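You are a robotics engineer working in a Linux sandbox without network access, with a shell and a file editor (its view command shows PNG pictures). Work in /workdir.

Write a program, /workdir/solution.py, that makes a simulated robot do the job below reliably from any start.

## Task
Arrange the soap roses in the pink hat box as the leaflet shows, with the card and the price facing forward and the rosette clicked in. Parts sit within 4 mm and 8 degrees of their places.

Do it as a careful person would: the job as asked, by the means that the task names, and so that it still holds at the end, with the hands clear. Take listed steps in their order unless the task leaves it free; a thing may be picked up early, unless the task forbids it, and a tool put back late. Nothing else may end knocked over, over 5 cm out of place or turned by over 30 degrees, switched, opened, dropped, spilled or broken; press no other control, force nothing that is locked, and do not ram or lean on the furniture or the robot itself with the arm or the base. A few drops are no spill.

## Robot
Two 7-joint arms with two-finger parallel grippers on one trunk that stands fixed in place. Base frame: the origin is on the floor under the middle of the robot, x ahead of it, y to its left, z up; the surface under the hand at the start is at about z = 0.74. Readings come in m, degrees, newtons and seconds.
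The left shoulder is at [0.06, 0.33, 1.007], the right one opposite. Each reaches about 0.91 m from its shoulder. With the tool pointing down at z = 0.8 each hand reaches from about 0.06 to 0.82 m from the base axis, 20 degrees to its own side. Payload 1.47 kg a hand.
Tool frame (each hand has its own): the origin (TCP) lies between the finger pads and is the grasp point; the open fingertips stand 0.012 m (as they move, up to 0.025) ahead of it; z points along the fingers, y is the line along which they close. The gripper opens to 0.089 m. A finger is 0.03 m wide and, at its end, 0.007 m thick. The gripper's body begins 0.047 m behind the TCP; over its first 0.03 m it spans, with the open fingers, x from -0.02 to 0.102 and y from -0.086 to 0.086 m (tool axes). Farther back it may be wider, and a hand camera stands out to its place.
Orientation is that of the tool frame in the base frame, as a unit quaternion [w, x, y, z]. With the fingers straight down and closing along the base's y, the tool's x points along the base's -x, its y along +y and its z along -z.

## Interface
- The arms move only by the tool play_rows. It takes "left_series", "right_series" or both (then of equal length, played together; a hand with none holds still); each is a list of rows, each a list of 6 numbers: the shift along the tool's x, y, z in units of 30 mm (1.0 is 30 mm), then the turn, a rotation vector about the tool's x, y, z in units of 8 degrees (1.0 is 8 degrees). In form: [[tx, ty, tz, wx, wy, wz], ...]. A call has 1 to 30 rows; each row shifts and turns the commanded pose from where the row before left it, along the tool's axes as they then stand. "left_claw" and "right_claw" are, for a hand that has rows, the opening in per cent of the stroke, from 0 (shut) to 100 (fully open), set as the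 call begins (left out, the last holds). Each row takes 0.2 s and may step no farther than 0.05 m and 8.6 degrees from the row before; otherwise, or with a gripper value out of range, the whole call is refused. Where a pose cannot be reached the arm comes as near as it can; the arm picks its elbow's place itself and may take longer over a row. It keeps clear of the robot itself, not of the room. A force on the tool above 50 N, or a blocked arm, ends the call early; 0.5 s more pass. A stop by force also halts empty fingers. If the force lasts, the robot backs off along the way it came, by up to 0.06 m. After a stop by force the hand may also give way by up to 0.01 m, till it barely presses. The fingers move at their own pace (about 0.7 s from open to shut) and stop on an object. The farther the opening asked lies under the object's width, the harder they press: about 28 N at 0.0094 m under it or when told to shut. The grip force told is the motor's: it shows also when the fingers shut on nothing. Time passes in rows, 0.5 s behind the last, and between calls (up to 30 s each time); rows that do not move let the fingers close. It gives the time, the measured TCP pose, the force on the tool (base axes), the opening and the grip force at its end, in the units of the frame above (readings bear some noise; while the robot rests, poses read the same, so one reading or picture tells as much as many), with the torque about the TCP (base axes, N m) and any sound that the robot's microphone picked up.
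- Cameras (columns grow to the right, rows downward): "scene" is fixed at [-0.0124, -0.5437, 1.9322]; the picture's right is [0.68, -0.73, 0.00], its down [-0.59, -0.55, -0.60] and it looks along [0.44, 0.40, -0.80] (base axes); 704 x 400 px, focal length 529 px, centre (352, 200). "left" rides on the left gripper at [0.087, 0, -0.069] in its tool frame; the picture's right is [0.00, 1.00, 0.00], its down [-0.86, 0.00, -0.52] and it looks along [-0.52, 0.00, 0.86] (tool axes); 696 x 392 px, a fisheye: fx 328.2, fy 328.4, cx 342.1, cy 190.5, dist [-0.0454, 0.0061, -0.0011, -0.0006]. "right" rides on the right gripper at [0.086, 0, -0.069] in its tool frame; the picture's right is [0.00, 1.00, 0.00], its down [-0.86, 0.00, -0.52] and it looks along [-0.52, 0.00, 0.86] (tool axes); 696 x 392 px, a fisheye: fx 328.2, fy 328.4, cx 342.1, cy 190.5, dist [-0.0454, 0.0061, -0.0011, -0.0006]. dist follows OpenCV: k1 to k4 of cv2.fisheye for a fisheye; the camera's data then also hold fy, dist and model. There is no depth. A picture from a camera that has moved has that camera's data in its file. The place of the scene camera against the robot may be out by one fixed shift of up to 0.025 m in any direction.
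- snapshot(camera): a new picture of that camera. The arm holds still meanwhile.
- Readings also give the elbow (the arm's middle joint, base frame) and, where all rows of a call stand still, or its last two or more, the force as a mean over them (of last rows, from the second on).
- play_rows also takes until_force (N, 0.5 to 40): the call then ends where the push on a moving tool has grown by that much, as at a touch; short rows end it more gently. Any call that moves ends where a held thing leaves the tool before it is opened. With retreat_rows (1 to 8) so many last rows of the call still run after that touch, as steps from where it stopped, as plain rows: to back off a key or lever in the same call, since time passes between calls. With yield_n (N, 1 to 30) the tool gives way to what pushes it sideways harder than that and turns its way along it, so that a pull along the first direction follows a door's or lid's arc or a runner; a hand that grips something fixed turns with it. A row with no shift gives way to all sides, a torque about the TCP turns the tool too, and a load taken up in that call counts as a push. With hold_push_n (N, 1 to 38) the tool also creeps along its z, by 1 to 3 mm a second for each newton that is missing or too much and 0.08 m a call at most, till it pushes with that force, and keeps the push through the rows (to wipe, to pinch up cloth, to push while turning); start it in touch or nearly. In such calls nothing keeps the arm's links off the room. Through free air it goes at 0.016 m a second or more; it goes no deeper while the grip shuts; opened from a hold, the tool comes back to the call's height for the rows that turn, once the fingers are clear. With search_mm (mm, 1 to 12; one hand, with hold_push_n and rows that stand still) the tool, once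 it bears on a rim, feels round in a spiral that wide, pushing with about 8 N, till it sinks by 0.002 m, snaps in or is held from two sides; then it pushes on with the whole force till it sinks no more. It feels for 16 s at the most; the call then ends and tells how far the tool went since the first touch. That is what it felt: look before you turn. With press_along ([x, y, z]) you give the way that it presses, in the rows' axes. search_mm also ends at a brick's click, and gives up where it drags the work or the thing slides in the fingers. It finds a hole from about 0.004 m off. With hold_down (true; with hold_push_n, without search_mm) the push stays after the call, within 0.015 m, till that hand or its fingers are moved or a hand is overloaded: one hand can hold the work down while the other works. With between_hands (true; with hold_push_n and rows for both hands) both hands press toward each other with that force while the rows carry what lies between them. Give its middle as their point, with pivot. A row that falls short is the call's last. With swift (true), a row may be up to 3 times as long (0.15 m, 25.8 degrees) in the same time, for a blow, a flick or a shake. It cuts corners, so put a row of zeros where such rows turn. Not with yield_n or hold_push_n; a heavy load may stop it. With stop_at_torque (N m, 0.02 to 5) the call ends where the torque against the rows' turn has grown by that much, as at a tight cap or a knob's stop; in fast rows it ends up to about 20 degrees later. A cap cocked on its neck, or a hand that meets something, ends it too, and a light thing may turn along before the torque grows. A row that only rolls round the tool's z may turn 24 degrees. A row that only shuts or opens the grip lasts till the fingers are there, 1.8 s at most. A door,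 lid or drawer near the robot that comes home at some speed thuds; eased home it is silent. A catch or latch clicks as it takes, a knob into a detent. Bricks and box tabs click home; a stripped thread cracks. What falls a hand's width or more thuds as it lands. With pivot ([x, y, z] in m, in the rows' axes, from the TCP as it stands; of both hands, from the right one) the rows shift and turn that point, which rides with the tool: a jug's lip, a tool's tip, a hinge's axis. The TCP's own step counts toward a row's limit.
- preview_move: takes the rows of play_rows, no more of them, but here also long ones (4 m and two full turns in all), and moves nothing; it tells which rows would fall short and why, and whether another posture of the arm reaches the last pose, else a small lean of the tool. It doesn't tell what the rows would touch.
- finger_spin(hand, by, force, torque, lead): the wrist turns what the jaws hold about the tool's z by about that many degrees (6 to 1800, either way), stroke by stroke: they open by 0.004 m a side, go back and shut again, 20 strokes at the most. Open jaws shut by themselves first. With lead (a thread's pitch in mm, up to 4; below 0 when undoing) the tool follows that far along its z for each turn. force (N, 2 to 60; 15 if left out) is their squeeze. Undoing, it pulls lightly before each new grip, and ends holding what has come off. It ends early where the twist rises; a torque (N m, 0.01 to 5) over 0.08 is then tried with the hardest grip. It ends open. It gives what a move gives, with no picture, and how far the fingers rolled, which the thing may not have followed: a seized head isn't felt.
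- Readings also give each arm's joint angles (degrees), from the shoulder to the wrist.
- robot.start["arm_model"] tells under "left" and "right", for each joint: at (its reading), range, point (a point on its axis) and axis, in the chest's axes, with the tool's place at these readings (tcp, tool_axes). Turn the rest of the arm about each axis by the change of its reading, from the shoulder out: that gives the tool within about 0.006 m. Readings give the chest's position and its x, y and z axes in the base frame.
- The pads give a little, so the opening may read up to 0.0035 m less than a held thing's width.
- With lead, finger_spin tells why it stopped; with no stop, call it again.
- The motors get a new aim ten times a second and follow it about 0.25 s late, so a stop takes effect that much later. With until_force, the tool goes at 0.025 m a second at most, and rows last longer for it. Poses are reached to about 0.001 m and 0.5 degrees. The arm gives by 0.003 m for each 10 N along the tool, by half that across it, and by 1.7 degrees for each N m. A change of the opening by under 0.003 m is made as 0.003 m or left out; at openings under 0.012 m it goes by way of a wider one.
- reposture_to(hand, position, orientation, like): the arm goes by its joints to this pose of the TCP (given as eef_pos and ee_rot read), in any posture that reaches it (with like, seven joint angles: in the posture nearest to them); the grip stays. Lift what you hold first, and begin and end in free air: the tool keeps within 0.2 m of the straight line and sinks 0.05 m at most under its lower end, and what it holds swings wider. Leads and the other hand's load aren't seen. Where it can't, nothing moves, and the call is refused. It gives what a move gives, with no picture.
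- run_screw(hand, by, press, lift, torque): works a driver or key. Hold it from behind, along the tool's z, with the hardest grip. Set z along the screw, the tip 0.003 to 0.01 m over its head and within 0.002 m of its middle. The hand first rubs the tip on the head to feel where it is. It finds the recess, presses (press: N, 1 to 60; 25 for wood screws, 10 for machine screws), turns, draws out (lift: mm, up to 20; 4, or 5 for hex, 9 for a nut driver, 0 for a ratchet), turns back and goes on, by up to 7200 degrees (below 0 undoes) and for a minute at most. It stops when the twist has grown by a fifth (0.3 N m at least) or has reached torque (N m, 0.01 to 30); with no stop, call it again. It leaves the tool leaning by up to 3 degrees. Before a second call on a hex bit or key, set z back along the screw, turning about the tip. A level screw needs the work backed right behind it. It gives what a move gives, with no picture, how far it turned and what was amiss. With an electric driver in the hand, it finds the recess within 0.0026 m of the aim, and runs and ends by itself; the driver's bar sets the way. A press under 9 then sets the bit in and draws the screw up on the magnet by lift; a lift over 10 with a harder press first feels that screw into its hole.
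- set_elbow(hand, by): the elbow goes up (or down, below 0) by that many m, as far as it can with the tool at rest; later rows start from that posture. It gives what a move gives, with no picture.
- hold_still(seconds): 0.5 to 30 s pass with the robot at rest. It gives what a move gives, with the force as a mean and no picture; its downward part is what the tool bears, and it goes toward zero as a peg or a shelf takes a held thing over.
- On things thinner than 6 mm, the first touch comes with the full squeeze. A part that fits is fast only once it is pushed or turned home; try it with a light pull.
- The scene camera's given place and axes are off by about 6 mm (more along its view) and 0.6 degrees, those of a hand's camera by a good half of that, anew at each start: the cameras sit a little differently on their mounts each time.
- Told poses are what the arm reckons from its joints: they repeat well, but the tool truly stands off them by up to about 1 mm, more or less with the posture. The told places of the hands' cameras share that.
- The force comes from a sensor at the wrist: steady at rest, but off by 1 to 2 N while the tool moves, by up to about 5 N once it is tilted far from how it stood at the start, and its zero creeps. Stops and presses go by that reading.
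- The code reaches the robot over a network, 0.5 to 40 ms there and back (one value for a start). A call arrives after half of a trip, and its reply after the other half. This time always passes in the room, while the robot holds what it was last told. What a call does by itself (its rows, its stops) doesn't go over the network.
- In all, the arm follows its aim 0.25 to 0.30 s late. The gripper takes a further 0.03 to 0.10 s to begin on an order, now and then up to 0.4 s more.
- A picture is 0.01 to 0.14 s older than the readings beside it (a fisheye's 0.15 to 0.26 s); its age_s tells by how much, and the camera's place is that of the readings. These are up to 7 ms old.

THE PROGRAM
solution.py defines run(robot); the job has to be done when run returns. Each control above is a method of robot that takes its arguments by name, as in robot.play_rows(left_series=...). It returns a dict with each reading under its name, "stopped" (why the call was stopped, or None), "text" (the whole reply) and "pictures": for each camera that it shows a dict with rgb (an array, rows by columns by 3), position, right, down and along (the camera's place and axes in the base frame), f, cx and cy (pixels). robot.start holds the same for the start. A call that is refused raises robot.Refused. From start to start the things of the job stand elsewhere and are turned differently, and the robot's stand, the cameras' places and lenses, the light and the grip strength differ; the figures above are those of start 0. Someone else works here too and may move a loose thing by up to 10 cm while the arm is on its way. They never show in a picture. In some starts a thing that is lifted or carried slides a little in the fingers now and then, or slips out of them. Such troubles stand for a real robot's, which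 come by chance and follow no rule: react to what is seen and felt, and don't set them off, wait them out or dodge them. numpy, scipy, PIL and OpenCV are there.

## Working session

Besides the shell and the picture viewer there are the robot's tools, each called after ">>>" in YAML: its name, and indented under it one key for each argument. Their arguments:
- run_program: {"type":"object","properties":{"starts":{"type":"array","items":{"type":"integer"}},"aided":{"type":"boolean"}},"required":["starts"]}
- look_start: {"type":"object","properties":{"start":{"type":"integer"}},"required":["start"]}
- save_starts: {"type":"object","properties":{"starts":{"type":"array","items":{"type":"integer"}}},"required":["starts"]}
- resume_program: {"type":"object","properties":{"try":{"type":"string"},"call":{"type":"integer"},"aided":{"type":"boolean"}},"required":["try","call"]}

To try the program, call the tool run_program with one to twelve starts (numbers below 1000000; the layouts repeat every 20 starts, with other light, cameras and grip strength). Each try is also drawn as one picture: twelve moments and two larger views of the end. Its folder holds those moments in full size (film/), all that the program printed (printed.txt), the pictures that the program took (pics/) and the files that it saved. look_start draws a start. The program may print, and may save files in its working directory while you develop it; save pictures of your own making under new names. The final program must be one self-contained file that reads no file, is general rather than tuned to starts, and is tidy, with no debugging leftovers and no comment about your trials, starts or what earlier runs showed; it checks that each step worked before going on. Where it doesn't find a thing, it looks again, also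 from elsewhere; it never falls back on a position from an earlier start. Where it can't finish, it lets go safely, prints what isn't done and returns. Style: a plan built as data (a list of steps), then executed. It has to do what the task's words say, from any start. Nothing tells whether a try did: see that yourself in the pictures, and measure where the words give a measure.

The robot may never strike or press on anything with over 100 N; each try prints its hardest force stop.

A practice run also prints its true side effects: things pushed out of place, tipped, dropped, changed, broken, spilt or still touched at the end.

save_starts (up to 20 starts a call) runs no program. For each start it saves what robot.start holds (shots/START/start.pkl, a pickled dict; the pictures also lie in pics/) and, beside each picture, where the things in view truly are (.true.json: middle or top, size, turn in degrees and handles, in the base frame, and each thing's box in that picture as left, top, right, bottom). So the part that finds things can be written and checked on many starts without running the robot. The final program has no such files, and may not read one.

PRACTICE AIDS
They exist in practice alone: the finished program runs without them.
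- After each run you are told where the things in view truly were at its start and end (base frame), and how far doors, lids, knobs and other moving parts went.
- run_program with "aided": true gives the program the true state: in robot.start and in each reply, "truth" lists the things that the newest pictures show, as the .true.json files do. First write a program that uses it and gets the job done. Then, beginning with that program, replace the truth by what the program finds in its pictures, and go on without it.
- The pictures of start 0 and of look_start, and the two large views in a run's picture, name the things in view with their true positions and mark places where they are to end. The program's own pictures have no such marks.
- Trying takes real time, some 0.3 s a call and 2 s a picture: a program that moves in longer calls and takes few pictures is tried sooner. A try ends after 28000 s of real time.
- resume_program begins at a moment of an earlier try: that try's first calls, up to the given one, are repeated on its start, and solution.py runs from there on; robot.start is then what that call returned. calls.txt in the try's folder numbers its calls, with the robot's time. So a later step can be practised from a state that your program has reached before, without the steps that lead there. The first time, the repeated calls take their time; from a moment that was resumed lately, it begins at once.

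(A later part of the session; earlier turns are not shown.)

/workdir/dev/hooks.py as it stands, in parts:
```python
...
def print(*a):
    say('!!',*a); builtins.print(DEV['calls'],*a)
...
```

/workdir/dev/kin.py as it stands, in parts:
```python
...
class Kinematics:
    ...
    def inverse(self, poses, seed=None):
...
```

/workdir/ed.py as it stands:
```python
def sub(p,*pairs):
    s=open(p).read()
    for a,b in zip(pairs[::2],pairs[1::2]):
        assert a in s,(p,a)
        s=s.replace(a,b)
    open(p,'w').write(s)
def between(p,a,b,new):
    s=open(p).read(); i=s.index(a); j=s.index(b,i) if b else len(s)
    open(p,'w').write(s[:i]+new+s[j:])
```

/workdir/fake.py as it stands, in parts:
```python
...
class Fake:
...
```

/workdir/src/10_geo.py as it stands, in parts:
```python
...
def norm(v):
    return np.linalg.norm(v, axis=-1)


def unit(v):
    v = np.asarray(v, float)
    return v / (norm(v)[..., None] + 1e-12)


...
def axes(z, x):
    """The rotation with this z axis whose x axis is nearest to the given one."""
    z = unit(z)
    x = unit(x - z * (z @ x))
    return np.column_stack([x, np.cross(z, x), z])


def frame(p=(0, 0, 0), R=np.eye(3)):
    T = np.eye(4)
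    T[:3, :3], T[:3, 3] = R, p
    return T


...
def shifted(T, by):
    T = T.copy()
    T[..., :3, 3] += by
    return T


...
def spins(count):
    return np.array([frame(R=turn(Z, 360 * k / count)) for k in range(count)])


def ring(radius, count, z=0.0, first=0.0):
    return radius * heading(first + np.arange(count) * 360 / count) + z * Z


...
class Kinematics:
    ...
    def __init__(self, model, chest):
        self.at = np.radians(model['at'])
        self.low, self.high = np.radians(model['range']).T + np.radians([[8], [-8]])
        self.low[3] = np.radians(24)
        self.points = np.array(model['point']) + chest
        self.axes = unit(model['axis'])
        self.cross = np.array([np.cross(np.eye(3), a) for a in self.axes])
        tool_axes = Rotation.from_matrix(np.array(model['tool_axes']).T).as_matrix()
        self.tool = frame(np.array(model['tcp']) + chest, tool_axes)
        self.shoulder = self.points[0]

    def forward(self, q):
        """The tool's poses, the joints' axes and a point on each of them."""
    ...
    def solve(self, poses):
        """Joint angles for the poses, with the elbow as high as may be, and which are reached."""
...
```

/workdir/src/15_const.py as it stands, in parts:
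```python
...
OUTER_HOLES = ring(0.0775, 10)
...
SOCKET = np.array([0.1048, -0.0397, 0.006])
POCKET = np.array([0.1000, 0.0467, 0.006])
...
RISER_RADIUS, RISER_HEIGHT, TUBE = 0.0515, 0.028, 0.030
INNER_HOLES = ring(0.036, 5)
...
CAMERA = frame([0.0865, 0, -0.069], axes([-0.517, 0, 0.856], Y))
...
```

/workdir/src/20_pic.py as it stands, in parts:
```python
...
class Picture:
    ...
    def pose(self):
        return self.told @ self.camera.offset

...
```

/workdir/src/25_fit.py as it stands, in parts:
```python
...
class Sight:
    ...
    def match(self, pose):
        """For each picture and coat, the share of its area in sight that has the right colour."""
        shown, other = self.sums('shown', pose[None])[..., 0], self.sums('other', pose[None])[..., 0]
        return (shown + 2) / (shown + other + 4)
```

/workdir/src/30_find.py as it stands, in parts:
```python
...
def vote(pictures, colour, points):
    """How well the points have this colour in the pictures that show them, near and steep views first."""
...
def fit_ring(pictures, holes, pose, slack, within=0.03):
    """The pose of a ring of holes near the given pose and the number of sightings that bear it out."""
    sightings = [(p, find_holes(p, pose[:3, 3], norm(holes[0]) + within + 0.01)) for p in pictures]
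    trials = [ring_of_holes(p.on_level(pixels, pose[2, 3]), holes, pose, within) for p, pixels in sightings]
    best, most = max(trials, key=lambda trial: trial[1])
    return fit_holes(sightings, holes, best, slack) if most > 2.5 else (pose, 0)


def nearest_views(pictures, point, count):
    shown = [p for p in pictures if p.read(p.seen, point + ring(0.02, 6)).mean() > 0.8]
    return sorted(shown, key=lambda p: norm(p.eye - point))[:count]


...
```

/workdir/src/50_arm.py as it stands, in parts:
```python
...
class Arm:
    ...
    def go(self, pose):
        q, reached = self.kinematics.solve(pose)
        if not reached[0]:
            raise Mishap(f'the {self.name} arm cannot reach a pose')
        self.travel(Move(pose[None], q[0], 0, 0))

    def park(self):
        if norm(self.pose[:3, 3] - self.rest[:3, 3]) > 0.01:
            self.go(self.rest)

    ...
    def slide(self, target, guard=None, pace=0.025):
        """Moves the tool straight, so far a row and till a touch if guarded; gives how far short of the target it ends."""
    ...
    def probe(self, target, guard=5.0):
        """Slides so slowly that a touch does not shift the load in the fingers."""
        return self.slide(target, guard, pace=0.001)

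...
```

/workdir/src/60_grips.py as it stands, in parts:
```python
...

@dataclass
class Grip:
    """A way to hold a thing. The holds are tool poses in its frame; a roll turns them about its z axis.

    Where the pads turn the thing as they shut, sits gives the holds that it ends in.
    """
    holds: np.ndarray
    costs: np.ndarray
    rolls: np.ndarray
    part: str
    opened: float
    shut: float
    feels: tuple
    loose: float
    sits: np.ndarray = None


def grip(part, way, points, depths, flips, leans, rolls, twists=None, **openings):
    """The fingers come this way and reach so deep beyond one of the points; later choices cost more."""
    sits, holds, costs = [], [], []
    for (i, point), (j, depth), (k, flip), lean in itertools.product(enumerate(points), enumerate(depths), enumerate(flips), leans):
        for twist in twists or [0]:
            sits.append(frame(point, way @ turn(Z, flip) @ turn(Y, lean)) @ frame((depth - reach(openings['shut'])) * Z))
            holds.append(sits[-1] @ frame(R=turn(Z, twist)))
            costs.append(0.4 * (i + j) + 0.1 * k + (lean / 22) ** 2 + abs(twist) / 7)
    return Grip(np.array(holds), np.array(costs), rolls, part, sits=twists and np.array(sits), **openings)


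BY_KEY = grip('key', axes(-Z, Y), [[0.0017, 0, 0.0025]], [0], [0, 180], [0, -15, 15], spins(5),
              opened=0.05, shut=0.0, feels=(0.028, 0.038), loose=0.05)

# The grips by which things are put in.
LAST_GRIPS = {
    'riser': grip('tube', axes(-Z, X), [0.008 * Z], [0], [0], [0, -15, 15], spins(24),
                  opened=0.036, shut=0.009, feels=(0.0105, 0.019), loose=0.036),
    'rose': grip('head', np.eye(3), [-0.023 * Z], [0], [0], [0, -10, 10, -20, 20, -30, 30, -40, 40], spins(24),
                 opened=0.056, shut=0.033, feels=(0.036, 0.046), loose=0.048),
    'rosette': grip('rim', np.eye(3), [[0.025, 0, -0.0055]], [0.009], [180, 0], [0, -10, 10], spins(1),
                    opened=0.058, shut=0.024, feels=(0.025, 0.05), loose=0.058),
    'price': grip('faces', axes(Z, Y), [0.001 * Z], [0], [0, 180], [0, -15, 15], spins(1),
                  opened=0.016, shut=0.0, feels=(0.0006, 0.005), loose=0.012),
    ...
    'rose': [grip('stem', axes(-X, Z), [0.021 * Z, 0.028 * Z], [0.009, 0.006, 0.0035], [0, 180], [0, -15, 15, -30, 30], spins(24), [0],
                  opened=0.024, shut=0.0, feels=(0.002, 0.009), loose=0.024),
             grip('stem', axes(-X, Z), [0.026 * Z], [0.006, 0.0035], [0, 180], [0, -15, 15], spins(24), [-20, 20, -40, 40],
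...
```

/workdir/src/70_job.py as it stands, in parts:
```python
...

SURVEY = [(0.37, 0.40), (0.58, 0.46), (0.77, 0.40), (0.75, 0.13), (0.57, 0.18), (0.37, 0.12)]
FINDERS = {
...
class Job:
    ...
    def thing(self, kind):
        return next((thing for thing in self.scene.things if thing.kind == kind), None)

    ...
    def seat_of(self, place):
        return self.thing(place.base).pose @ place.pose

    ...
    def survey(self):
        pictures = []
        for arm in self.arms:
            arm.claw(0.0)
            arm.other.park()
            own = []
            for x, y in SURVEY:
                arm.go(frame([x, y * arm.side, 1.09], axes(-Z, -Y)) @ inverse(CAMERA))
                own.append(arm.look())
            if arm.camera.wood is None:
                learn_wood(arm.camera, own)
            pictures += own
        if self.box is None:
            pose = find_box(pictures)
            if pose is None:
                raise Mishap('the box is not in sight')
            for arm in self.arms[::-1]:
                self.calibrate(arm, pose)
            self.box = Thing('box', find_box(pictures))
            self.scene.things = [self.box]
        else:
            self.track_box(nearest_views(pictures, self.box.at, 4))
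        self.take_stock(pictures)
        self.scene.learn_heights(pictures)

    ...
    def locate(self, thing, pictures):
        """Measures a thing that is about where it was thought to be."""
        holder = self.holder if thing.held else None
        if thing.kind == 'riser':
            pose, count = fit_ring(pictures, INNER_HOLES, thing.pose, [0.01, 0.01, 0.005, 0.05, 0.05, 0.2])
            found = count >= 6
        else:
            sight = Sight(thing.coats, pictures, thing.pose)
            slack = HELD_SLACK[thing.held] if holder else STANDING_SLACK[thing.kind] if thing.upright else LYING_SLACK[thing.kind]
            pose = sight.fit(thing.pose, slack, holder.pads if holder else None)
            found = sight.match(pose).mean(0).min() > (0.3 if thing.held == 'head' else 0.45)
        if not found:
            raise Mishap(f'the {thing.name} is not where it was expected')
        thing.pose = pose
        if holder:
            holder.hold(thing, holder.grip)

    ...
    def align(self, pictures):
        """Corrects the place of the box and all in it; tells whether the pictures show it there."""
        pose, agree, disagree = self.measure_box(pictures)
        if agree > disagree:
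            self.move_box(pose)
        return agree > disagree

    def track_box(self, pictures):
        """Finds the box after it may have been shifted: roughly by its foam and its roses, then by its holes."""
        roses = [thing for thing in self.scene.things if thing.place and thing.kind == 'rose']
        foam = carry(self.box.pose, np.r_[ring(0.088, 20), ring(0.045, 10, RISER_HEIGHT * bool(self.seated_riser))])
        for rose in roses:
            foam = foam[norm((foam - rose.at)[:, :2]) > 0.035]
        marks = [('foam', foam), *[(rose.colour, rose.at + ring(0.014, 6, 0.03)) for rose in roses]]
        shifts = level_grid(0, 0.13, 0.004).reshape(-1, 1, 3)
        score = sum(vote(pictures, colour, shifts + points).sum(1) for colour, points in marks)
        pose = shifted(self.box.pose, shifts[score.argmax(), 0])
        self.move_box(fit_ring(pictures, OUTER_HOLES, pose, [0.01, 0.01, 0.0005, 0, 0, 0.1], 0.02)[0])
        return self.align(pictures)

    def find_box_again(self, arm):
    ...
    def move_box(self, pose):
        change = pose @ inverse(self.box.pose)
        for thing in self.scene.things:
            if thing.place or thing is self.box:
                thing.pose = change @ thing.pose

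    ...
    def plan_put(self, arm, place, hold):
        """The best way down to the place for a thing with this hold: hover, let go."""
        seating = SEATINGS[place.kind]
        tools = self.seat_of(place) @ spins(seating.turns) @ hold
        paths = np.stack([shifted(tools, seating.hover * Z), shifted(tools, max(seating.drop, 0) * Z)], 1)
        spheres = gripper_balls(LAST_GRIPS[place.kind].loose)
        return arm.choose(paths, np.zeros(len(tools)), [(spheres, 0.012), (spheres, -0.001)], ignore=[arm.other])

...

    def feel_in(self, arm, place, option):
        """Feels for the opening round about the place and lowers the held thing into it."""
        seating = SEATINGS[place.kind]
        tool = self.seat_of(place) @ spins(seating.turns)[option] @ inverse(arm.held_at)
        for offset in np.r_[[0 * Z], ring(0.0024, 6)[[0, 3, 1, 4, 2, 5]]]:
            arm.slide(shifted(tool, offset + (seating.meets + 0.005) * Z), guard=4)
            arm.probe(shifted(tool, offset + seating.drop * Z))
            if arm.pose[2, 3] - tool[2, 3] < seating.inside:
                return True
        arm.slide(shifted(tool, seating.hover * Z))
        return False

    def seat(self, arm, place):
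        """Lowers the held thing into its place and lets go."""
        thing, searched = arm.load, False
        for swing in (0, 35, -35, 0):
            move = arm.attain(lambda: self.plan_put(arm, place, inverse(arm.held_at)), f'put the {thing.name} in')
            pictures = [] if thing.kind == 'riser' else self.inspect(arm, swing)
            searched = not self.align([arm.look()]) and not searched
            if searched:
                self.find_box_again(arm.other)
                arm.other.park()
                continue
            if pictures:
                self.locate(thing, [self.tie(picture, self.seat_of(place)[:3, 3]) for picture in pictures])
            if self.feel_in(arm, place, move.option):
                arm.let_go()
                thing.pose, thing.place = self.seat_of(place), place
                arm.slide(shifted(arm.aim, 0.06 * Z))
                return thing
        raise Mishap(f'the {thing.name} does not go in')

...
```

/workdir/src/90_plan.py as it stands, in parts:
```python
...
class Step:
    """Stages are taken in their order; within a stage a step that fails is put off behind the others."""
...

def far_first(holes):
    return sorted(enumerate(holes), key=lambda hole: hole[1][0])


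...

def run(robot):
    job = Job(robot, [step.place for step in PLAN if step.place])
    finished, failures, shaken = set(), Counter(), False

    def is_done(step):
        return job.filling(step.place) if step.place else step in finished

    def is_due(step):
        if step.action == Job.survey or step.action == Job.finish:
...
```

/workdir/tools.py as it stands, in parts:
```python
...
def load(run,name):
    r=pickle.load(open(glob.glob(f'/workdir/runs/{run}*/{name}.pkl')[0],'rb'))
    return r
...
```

```bash
cd /workdir && python - <<'E'
from ed import *
sub('src/10_geo.py',"self.low[3] = np.radians(24)","self.low[3], self.high[3] = np.radians([24, 150])")
J='src/70_job.py'; G='src/60_grips.py'
sub(J,"SURVEY = [(0.37, 0.40), (0.58, 0.46), (0.77, 0.40), (0.75, 0.13), (0.57, 0.18), (0.37, 0.12)]",
"# Where the left camera stands to look over the bench, and how far it looks back; the right one mirrors it.\nSURVEY = [(0.43, 0.40, 0.25), (0.58, 0.46, 0), (0.77, 0.40, 0), (0.75, 0.13, 0), (0.57, 0.18, 0), (0.41, 0.12, 0.18)]",
"for x, y in SURVEY:","for x, y, back in SURVEY:","axes(-Z, -Y)) @ inverse(CAMERA))","axes(-Z - back * X, -Y)) @ inverse(CAMERA))",
"            found = sight.match(pose).mean(0).min() > (0.3 if thing.held == 'head' else 0.45)",
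"            match = sight.match(pose)\n            found = match.mean(0).min() > (0.3 if thing.held == 'head' else 0.45) and match[-1].max() > 0.3",
"SEATINGS[place.kind]","place.seating",
"""        for swing in (0, 35, -35, 0):
""","""        for swing in (0, 35, -35, 0):
            arm.other.park()
""","""                arm.other.park()
                continue""","                continue",
"""        score = sum(vote(pictures, colour, shifts + points).sum(1) for colour, points in marks)
""","""        score = sum(vote(pictures, colour, shifts + points).sum(1) for colour, points in marks)
""","""        else:
            self.track_box(nearest_views(pictures, self.box.at, 4))
""","""        else:
            self.track_box(sorted(pictures, key=lambda picture: norm(picture.eye - self.box.at))[:4])
""",
"""        self.move_box(fit_ring(pictures, OUTER_HOLES, pose, [0.01, 0.01, 0.0005, 0, 0, 0.1], 0.02)[0])
        return self.align(pictures)
""","""        before = self.box.pose
        for trial in (fit_ring(pictures, OUTER_HOLES, pose, [0.01, 0.01, 0.0005, 0, 0, 0.1], 0.02)[0], pose, before):
            self.move_box(trial)
            if self.align(pictures):
                return True
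        return False
""")
between(J,'    def feel_in(','    def seat(','''    def feel_in(self, arm, place, option):
        """Feels for the opening round about the place and lowers the held thing into it."""
        seating = place.seating
        tool = self.seat_of(place) @ spins(seating.turns)[option] @ inverse(arm.held_at)
        for offset in np.r_[[0 * Z], ring(0.0024, 6)[[0, 3, 1, 4, 2, 5]]]:
            arm.slide(shifted(tool, offset + (seating.meets + 0.006) * Z), guard=4)
            short = arm.probe(shifted(tool, offset + seating.drop * Z))
            if arm.pose[2, 3] - tool[2, 3] < seating.inside:
                if short > 0.003 - min(seating.drop, 0):
                    arm.probe(shifted(arm.aim, -short * Z), guard=7)
                if seating.rest:
                    arm.probe(shifted(arm.aim, -seating.rest * unit(self.seat_of(place)[:3, 2] * [1, 1, 0])))
                return True
        arm.slide(shifted(tool, seating.hover * Z))
        return False

''')
between(G,'@dataclass\nclass Seating',None,'''@dataclass
class Seating:
    """Heights over its seat at which a thing hovers, meets its opening, is surely in and is let go.

    It fits in so many turns. With rest, it is moved so far the way it leans, to lie against its hole's rim.
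    """
    hover: float
    meets: float
    inside: float
    drop: float
    turns: int = 1
    rest: float = 0.0


@dataclass(eq=False)
class Place:
    """Where a thing belongs, in the frame of the box or of the riser."""
    kind: str
    base: str
    pose: np.ndarray
    seating: Seating
    colour: str = ''

    def takes(self, thing):
        return (thing.kind, thing.colour) == (self.kind, self.colour)


def standing(point):
    return frame(point, axes(-Z, X))


def leaning(hole, depth, slope):
    """A rose in this hole. It leans outward a little, which leaves room for its neighbours."""
    up = unit(Z + slope * unit(hole))
    return frame(hole - depth * Z + 0.041 * up, axes(-up, X))


ON_KEY = Place('riser', 'box', frame(RISER_HEIGHT * Z), Seating(0.06, 0.010, 0.013, 0.006, 5))
IN_SOCKET = Place('rosette', 'box', standing(SOCKET + 0.006 * Z), Seating(0.07, 0.017, 0.007, 0.002))
IN_POCKET = Place('price', 'box', standing(POCKET + 0.035 * Z), Seating(0.07, 0.023, 0.010, -0.002))
IN_FOAM = [Place('rose', 'box', leaning(hole, 0.024, 0.06), Seating(0.10, 0.024, 0.017, 0.010, 24), ('pink', 'cream')[k % 2])
           for k, hole in enumerate(OUTER_HOLES)]
IN_RISER = [Place('rose', 'riser', leaning(hole, 0.018, 0.08), Seating(0.10, 0.018, 0.010, -0.005, 24, 0.002), 'red')
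            for hole in INNER_HOLES]
IN_TUBE = Place('card', 'riser', standing(0.086 * Z), Seating(0.10, 0.037, 0.020, -0.014))
''')
sub(G,"opened=0.024, shut=0.0, feels=(0.002, 0.009), loose=0.024)","opened=0.016, shut=0.0, feels=(0.002, 0.009), loose=0.024)")
between('src/90_plan.py','def far_first','def run(','''def far_first(places):
    return sorted(enumerate(places, 1), key=lambda numbered: numbered[1].pose[0, 3])


PLAN = [
    Step(0, 'look over the bench', Job.survey),
    Step(1, 'turn the box to the front', Job.face_box),
    Step(2, 'riser on the key', Job.put, ON_KEY),
    Step(3, 'rosette in its socket', Job.put, IN_SOCKET),
    Step(4, 'rosette clicked in', Job.click_in),
    Step(5, 'price in its pocket', Job.put, IN_POCKET),
    *[Step(6, f'{place.colour} rose in outer hole {k}', Job.put, place) for k, place in far_first(IN_FOAM)],
    *[Step(7, f'red rose in inner hole {k}', Job.put, place) for k, place in far_first(IN_RISER)],
    Step(8, 'card in the tube', Job.put, IN_TUBE),
    Step(9, 'hands clear', Job.finish),
]


''')
E
python - <<'E'
from fake import *
st=pickle.load(open('shots/45/start.pkl','rb')); job=Job(Fake(st),[])
for arm in job.arms:
  for x,y,b in SURVEY:
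    q,ok=arm.kinematics.solve(frame([x,y*arm.side,1.09],axes(-Z-b*X,-Y))@inverse(CAMERA)); print(arm.name,x,y,ok,np.degrees(q).round(),arm.kinematics.forward(q)[2][0,3].round(2))
E
(timeout 280 python fake.py 20 22 23 24 25 26 > a.txt 2>&1 &  timeout 280 python fake.py 30 32 33 35 36 37 > b.txt 2>&1; wait); cat a.txt b.txt
```

```text
left 0.43 0.4 [False] [[ 47. -70. -43. 150. -48.  77.  28.]] [-0.09  0.55  1.14]
left 0.58 0.46 [ True] [[-17. -12.  -0. 138.  20.  25. -33.]] [0.05 0.33 1.3 ]
left 0.77 0.4 [ True] [[ -6.  20.   0. 101.   7.  29. -12.]] [0.21 0.35 1.26]
left 0.75 0.13 [ True] [[ 19.  22.  -0.  97. -18.  33.  31.]] [0.21 0.28 1.26]
left 0.57 0.18 [ True] [[ 19. -13.   0. 138. -23.  26.  38.]] [0.05 0.33 1.3 ]
left 0.41 0.12 [ True] [[ 43. -35.  -0. 149. -18.  52.  52.]] [-0.03  0.41  1.28]
right 0.43 0.4 [False] [[ 47. -70. -43. 150. -48.  77.  28.]] [-0.09 -0.55  1.14]
right 0.58 0.46 [ True] [[-17. -12.  -0. 138.  20.  25. -33.]] [ 0.05 -0.33  1.3 ]
right 0.77 0.4 [ True] [[ -6.  20.   0. 100.   7.  29. -12.]] [ 0.21 -0.35  1.26]
right 0.75 0.13 [ True] [[ 19.  22.  -0.  97. -18.  33.  31.]] [ 0.21 -0.28  1.26]
right 0.57 0.18 [ True] [[ 19. -13.   0. 138. -23.  26.  38.]] [ 0.05 -0.33  1.3 ]
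right 0.41 0.12 [ True] [[ 43. -35.  -0. 149. -18.  52.  52.]] [-0.03 -0.41  1.28]
20 lT:0.4 rP:2.9 rF:0.7 lH:0.8 lH:0.3 lH:1.4 rS:1.9 lS:4.7 lS:2.5 lS:2.0 lS:1.9 rS:3.0 rS:2.2 lH:0.2 lH:0.6 lH:0.3 rS:2.0 lS:2.6 rF:1.1 calls 621 swings 212 57s
   22 cream rose in outer hole 2 no hand can bring it there [(array([0.59, 0.41, 0.76]), array([-1. ,  0.3,  0. ]))]
22 lT:0.4 rPT:10.2 rF:0.7 rH:0.7 rH:1.6 lS:2.5 lH:0.4 lS:2.0 rS:2.3 rS:2.2 lS:4.7 NONE lS:3.5 rH:0.6 rH:0.6 lS:2.0 rS:2.3 lS:4.4 rF:0.6 calls 593 swings 198 60s
23 rT:0.4 lP:3.9 rF:0.9 lH:0.8 lH:0.2 rS:3.0 lH:0.3 lH:1.5 rS:2.2 lS:2.0 lS:2.7 rS:2.3 rS:2.2 lH:0.2 lH:0.8 rS:1.9 rS:2.3 lS:2.9 rF:1.8 calls 616 swings 206 52s
24 lT:0.4 rP:3.8 rF:0.7 lH:0.7 rS:3.3 rS:2.2 lH:0.2 lH:0.3 lS:2.0 lS:2.2 rS:2.0 lS:2.0 lS:2.1 lH:0.4 rS:2.1 rS:2.0 lS:2.1 lS:2.8 rF:0.6 calls 648 swings 222 58s
   30 rosette in its socket no hand can bring it there [(array([ 0.79, -0.21,  0.78]), array([-0.7,  0.7, -0.2]))]
   30 rosette clicked in the rosette is not in its socket []
30 rT:0.3 NONE rF:0.6 lH:0.8 lH:0.5 lS:4.5 lH:0.4 lS:2.1 rS:2.0 rS:2.1 lS:2.8 lS:1.9 rS:2.1 lH:0.4 lH:0.7 rS:2.0 rS:2.0 lS:2.7 rF:1.2 calls 581 swings 192 58s
32 lT:0.4 rP:2.7 rF:0.7 lH:0.7 lH:0.2 rS:2.2 lH:0.5 lS:2.1 lS:2.2 rS:3.4 lS:2.8 lS:2.1 lS:2.2 lH:0.4 rS:2.0 rS:2.1 lS:2.3 rS:2.5 rF:1.3 calls 643 swings 219 65s
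33 rT:0.4 lR:1.3 rF:0.7 lH:0.8 rS:2.6 lS:2.4 lH:0.4 lS:2.2 rS:2.0 lS:2.9 rS:1.9 lS:2.2 lS:2.8 rH:0.6 lH:0.9 lH:0.3 lS:2.1 lS:2.7 rF:1.1 calls 615 swings 208 55s
35 rT:0.4 rP:6.7 rF:0.7 lH:0.8 lH:0.3 lS:2.1 lH:0.4 lH:0.7 rS:3.1 rS:2.2 rS:2.0 lS:2.2 lS:2.1 lH:0.5 lS:3.1 lS:2.3 lS:3.0 lS:2.6 rF:0.5 calls 638 swings 220 54s
```

```bash
cd /workdir; wc -l src/*.py; cat src/10_geo.py src/15_const.py src/17_things.py
```

```text
  162 src/10_geo.py
   33 src/15_const.py
  113 src/17_things.py
  125 src/20_pic.py
   96 src/25_fit.py
  170 src/30_find.py
   72 src/32_loose.py
   51 src/40_scene.py
  298 src/50_arm.py
  105 src/60_grips.py
  517 src/70_job.py
   64 src/90_plan.py
 1806 total
import itertools
from collections import Counter
from contextlib import contextmanager, suppress
from dataclasses import dataclass, replace
from functools import cache, cached_property

import cv2
import numpy as np
from numpy.linalg import inv as inverse
from scipy import ndimage
from scipy.optimize import least_squares
from scipy.spatial.distance import cdist
from scipy.spatial.transform import Rotation

X, Y, Z = np.eye(3)


# ---------------------------------------------------------------- geometry

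def norm(v):
    return np.linalg.norm(v, axis=-1)


def unit(v):
    v = np.asarray(v, float)
    return v / (norm(v)[..., None] + 1e-12)


def heading(degrees):
    a = np.radians(degrees)
    return np.stack([np.cos(a), np.sin(a), np.zeros_like(a)], -1)


def azimuth(v):
    return np.degrees(np.arctan2(v[..., 1], v[..., 0]))


def wrap(degrees, period=360):
    return (degrees + period / 2) % period - period / 2


def angle(a, b):
    return np.degrees(np.arccos(np.clip((unit(a) * unit(b)).sum(-1), -1, 1)))


def turn(axis, degrees):
    return Rotation.from_rotvec(unit(axis) * np.radians(degrees)).as_matrix()


def axes(z, x):
    """The rotation with this z axis whose x axis is nearest to the given one."""
    z = unit(z)
    x = unit(x - z * (z @ x))
    return np.column_stack([x, np.cross(z, x), z])


def frame(p=(0, 0, 0), R=np.eye(3)):
    T = np.eye(4)
    T[:3, :3], T[:3, 3] = R, p
    return T


def carry(T, points):
    """Points given in the frame T (or in each of many frames), in the outer frame."""
    points = np.asarray(points, float)
    if T.ndim == 2:
        return points @ T[:3, :3].T + T[:3, 3]
    return points @ np.swapaxes(T[:, :3, :3], 1, 2) + T[:, None, :3, 3]


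def shifted(T, by):
    T = T.copy()
    T[..., :3, 3] += by
    return T


def nudged(T, x):
    """T shifted by x[:3] and turned by the rotation vector x[3:], both in its own axes."""
    return T @ frame(x[:3], Rotation.from_rotvec(x[3:6]).as_matrix())


def apart(A, B):
    """The angle in degrees between two frames, or between each of many."""
    return np.degrees(np.arccos(np.clip(((A[..., :3, :3] * B[..., :3, :3]).sum((-1, -2)) - 1) / 2, -1, 1)))


def spins(count):
    return np.array([frame(R=turn(Z, 360 * k / count)) for k in range(count)])


def ring(radius, count, z=0.0, first=0.0):
    return radius * heading(first + np.arange(count) * 360 / count) + z * Z


def grid(*ranges):
    return np.array(list(itertools.product(*ranges)), float)


class Kinematics:
    """Forward and inverse kinematics of one arm, for many poses at once."""

    def __init__(self, model, chest):
        self.at = np.radians(model['at'])
        self.low, self.high = np.radians(model['range']).T + np.radians([[8], [-8]])
        self.low[3], self.high[3] = np.radians([24, 150])
        self.points = np.array(model['point']) + chest
        self.axes = unit(model['axis'])
        self.cross = np.array([np.cross(np.eye(3), a) for a in self.axes])
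        tool_axes = Rotation.from_matrix(np.array(model['tool_axes']).T).as_matrix()
        self.tool = frame(np.array(model['tcp']) + chest, tool_axes)
        self.shoulder = self.points[0]

    def forward(self, q):
        """The tool's poses, the joints' axes and a point on each of them."""
        n = len(q)
        T = np.tile(np.eye(4), (n, 1, 1))
        R, t = T[:, :3, :3], T[:, :3, 3]
        directions, points = np.empty((n, 7, 3)), np.empty((n, 7, 3))
        for j, K in enumerate(self.cross):
            directions[:, j], points[:, j] = R @ self.axes[j], R @ self.points[j] + t
            a = (q[:, j] - self.at[j])[:, None, None]
            R = R @ (np.eye(3) + np.sin(a) * K + (1 - np.cos(a)) * (K @ K))
            t = points[:, j] - R @ self.points[j]
        T[:, :3, :3], T[:, :3, 3] = R, t
        return T @ self.tool, directions, points

    def follow(self, poses, q, swing=None, steps=20):
        """Joint angles for the poses, reached from q, and which of them are reached."""
        for step in range(steps):
            T, directions, points = self.forward(q)
            spin = Rotation.from_matrix(poses[:, :3, :3] @ np.swapaxes(T[:, :3, :3], 1, 2))
            error = np.c_[poses[:, :3, 3] - T[:, :3, 3], 0.25 * spin.as_rotvec()]
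            J = np.concatenate([np.cross(directions, T[:, None, :3, 3] - points), 0.25 * directions], 2)
            pull = np.zeros_like(q)
            if swing is not None and step < steps - 10:
                pull[:, 2] = 0.5 * (swing - q[:, 2])
            ease = np.where((q <= self.low) | (q >= self.high), 0.05, 1.0) * [1, 1, 0.5, 1, 1, 1, 1]
            Jw = J * ease[:, :, None]
            rest = error - np.einsum('nji,nj->ni', J, pull)
            move = Jw @ np.linalg.solve(np.swapaxes(J, 1, 2) @ Jw + 2e-5 * np.eye(6), rest[:, :, None])
            move = move[:, :, 0] + pull
            move /= np.maximum(1, np.abs(move).max(1, keepdims=True) / 0.4)
            q = np.clip(q + move, self.low, self.high)
        return q, norm(error) < 0.001

    def solve(self, poses):
        """Joint angles for the poses, with the elbow as high as may be, and which are reached."""
        poses = np.asarray(poses).reshape(-1, 4, 4)
        best, done = np.zeros((len(poses), 7)), np.zeros(len(poses), bool)
        wrist = poses[:, :3, 3] - 0.25 * poses[:, :3, 2] - self.shoulder
        for swing in np.radians([0, 35, -35]):
            todo = np.flatnonzero(~done & (norm(wrist) < 0.76))
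            if not len(todo):
                break
            q = np.tile(np.radians([0.0, 10, 0, 95, 0, 85, 0]), (len(todo), 1))
            q[:, 0] = -np.sign(self.shoulder[1]) * np.radians(azimuth(wrist[todo]))
            T, directions, _ = self.forward(q)
            E = np.swapaxes(T[:, :3, :3], 1, 2) @ poses[todo, :3, :3]
            twist = np.arctan2(E[:, 1, 0] - E[:, 0, 1], E[:, 0, 0] + E[:, 1, 1])
            q[:, 6] = twist * np.sign((directions[:, 6] * T[:, :3, 2]).sum(1))
            best[todo], done[todo] = self.follow(poses[todo], q, swing, 32)
        return best, done
# ---------------------------------------------------------------- the things' measures (m)

TABLE, RACKS = 0.74, 0.034

# The box's frame: origin in the middle of the foam's top, x to the box's front, z up.
FOAM = TABLE + 0.070
BOX_RADIUS, RIM = 0.0985, 0.012
OUTER_HOLES = ring(0.0775, 10)
KEY_TOP = 0.010
SOCKET = np.array([0.1048, -0.0397, 0.006])
POCKET = np.array([0.1000, 0.0467, 0.006])

# The riser's frame: origin in the middle of its top, x to one of its holes.
RISER_RADIUS, RISER_HEIGHT, TUBE = 0.0515, 0.028, 0.030
INNER_HOLES = ring(0.036, 5)

STROKE = 0.089
CAMERA = frame([0.0865, 0, -0.069], axes([-0.517, 0, 0.856], Y))


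def reach(width):
    """How far the fingertips stand ahead of the TCP at this opening."""
    return np.sqrt(0.055 ** 2 - (width / 2 - 0.009) ** 2) - 0.030


def finger_blocks(width):
    """Both fingers as blocks in the tool frame, each given by its ranges in x, y and z."""
    pad, tip = width / 2, reach(width)
    one = [[(-0.016, 0.016), (pad, pad + 0.007), (tip - 0.012, tip)],
           [(-0.016, 0.016), (pad, pad + 0.013), (tip - 0.043, tip - 0.012)],
           [(-0.011, 0.011), (pad, pad + 0.027), (tip - 0.058, tip - 0.040)],
           [(-0.009, 0.009), (0.01, max(pad + 0.045, 0.07)), (-0.062, tip - 0.055)]]
    return one + [[x, (-y[1], -y[0]), z] for x, y, z in one]
# ---------------------------------------------------------------- the things' shapes
# A loose thing's z axis points to the end that goes into its place, its x axis out of its face.

def lathe(*profile):
    """The corners of a convex body round the z axis, from its radii and their heights."""
    return np.concatenate([ring(radius, 12, z) for radius, z in profile])


@dataclass
class Coat:
    """Convex bodies of one colour. Pixels of the hiding colours tell nothing about them."""
    colour: str
    bodies: list
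    weight: float = 1.0
    hiding: tuple = ()


@dataclass
class Solid:
    """A block with these half sizes; with two of them, a cylinder's radius and half height."""
    pose: np.ndarray
    half: tuple

    def distance(self, points):
        p = np.abs((points - self.pose[:3, 3]) @ self.pose[:3, :3])
        if len(self.half) == 2:
            p = np.stack([np.hypot(p[..., 0], p[..., 1]), p[..., 2]], -1)
        p = p - self.half
        return norm(np.maximum(p, 0)) + np.minimum(p.max(-1), 0)

    def balls(self, pose):
        """Spheres that fill it, in the frame in which its thing has this pose."""
        half = np.r_[self.half[0], self.half][-3:]
        radius = max(half.min(), 0.005)
        filling = balls(radius, *[np.linspace(-1, 1, int(np.ceil(h / radius))) * max(h - radius, 0) for h in half])
        return carry_balls(pose @ self.pose, filling)


def rod(radius, low, high):
    return Solid(frame((low + high) / 2 * Z), (radius, (high - low) / 2))


def block(*ranges):
    return Solid(frame(np.mean(ranges, 1)), tuple(np.ptp(ranges, axis=1) / 2))


def balls(radius, *ranges):
    """Spheres on a grid, each a row of x, y, z and radius."""
    return grid(*ranges, [radius])


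def carry_balls(T, spheres):
    return np.c_[carry(T, spheres[:, :3]), spheres[:, 3]]


STEM = [lathe((0.0025, 0.0), (0.0025, 0.0395), (0.0012, 0.041)), lathe((0.0026, 0.002), (0.0055, -0.004))]
HEAD = [lathe((0.008, -0.008), (0.0165, -0.014), (0.0195, -0.023), (0.0185, -0.034), (0.013, -0.040))]
POST = [grid([-0.0027, 0.014], [-0.0045, 0.0045], [-0.005, 0.005]), lathe((0.003, 0.005), (0.003, 0.0205), (0.0014, 0.0225))]
SATIN = [lathe((0.016, 0.0125), (0.0246, 0.019), (0.0246, 0.0255), (0.013, 0.032))[:, ::-1] - 0.0055 * Z]
CARD = [grid([-0.001, 0.001], [-0.028, 0.028], [-0.019, 0.019])]
STICK = [lathe((0.002, 0.019), (0.002, 0.093))]
PRICE = [grid([-0.0008, 0.0008], [-0.021, 0.021], [-0.014, 0.028])]
TAB = [grid([-0.0008, 0.0008], [-0.015, 0.015], [0.028, 0.058])]

SOLIDS = {
    'box': [rod(BOX_RADIUS + 0.002, TABLE - FOAM, RIM), block((0.095, 0.114), (-0.05, -0.03), (-0.022, 0.006)),
            block((0.088, 0.106), (0.027, 0.066), (-0.022, 0.006))],
    'riser': [rod(RISER_RADIUS, -RISER_HEIGHT, 0), rod(0.008, 0, TUBE)],
    'rose': [rod(0.02, -0.039, -0.008), rod(0.003, -0.008, 0.041)],
    'rosette': [Solid(frame([0.023, 0, -0.0055], axes(X, Z)), (0.024, 0.008)), block((-0.003, 0.015), (-0.005, 0.005), (-0.005, 0.022))],
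    'price': [block((-0.001, 0.001), (-0.021, 0.021), (-0.014, 0.058))],
    'card': [block((-0.001, 0.001), (-0.028, 0.028), (-0.019, 0.019)), rod(0.002, 0.019, 0.093)],
}


@dataclass(eq=False)
class Thing:
    kind: str
    pose: np.ndarray
    colour: str = ''
    score: float = 0.0
    place: object = None
    retried: bool = False
    held: str = ''

    @property
    def at(self):
        return self.pose[:3, 3]

    @property
    def upright(self):
        return self.kind == 'riser' or self.pose[2, 2] < -0.8

    @property
    def name(self):
        return f'{self.colour} {self.kind}'.strip()

    @property
    def solids(self):
        return [Solid(self.pose @ solid.pose, solid.half) for solid in SOLIDS[self.kind]]

    @property
    def coats(self):
        if self.kind == 'rose' and self.held == 'head':
            return [Coat('stem', STEM)]
        if self.kind == 'rose' and (self.held or self.upright):
            return [Coat(self.colour, HEAD, 0.15)]
        if self.kind == 'rose':
            return [Coat('stem', STEM, 1.0, (self.colour,)), Coat(self.colour, HEAD, 0.25, ('stem',))]
        if self.kind == 'rosette':
            bodies = [body * [1, 0.7 if self.held else 1, 1] for body in POST + SATIN]
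            return [Coat('satin' if self.held else 'post', bodies[:2]), Coat('satin', bodies, 0.6)]
        return [Coat('paper', CARD if self.kind == 'card' else PRICE + TAB if self.held else PRICE)]
```

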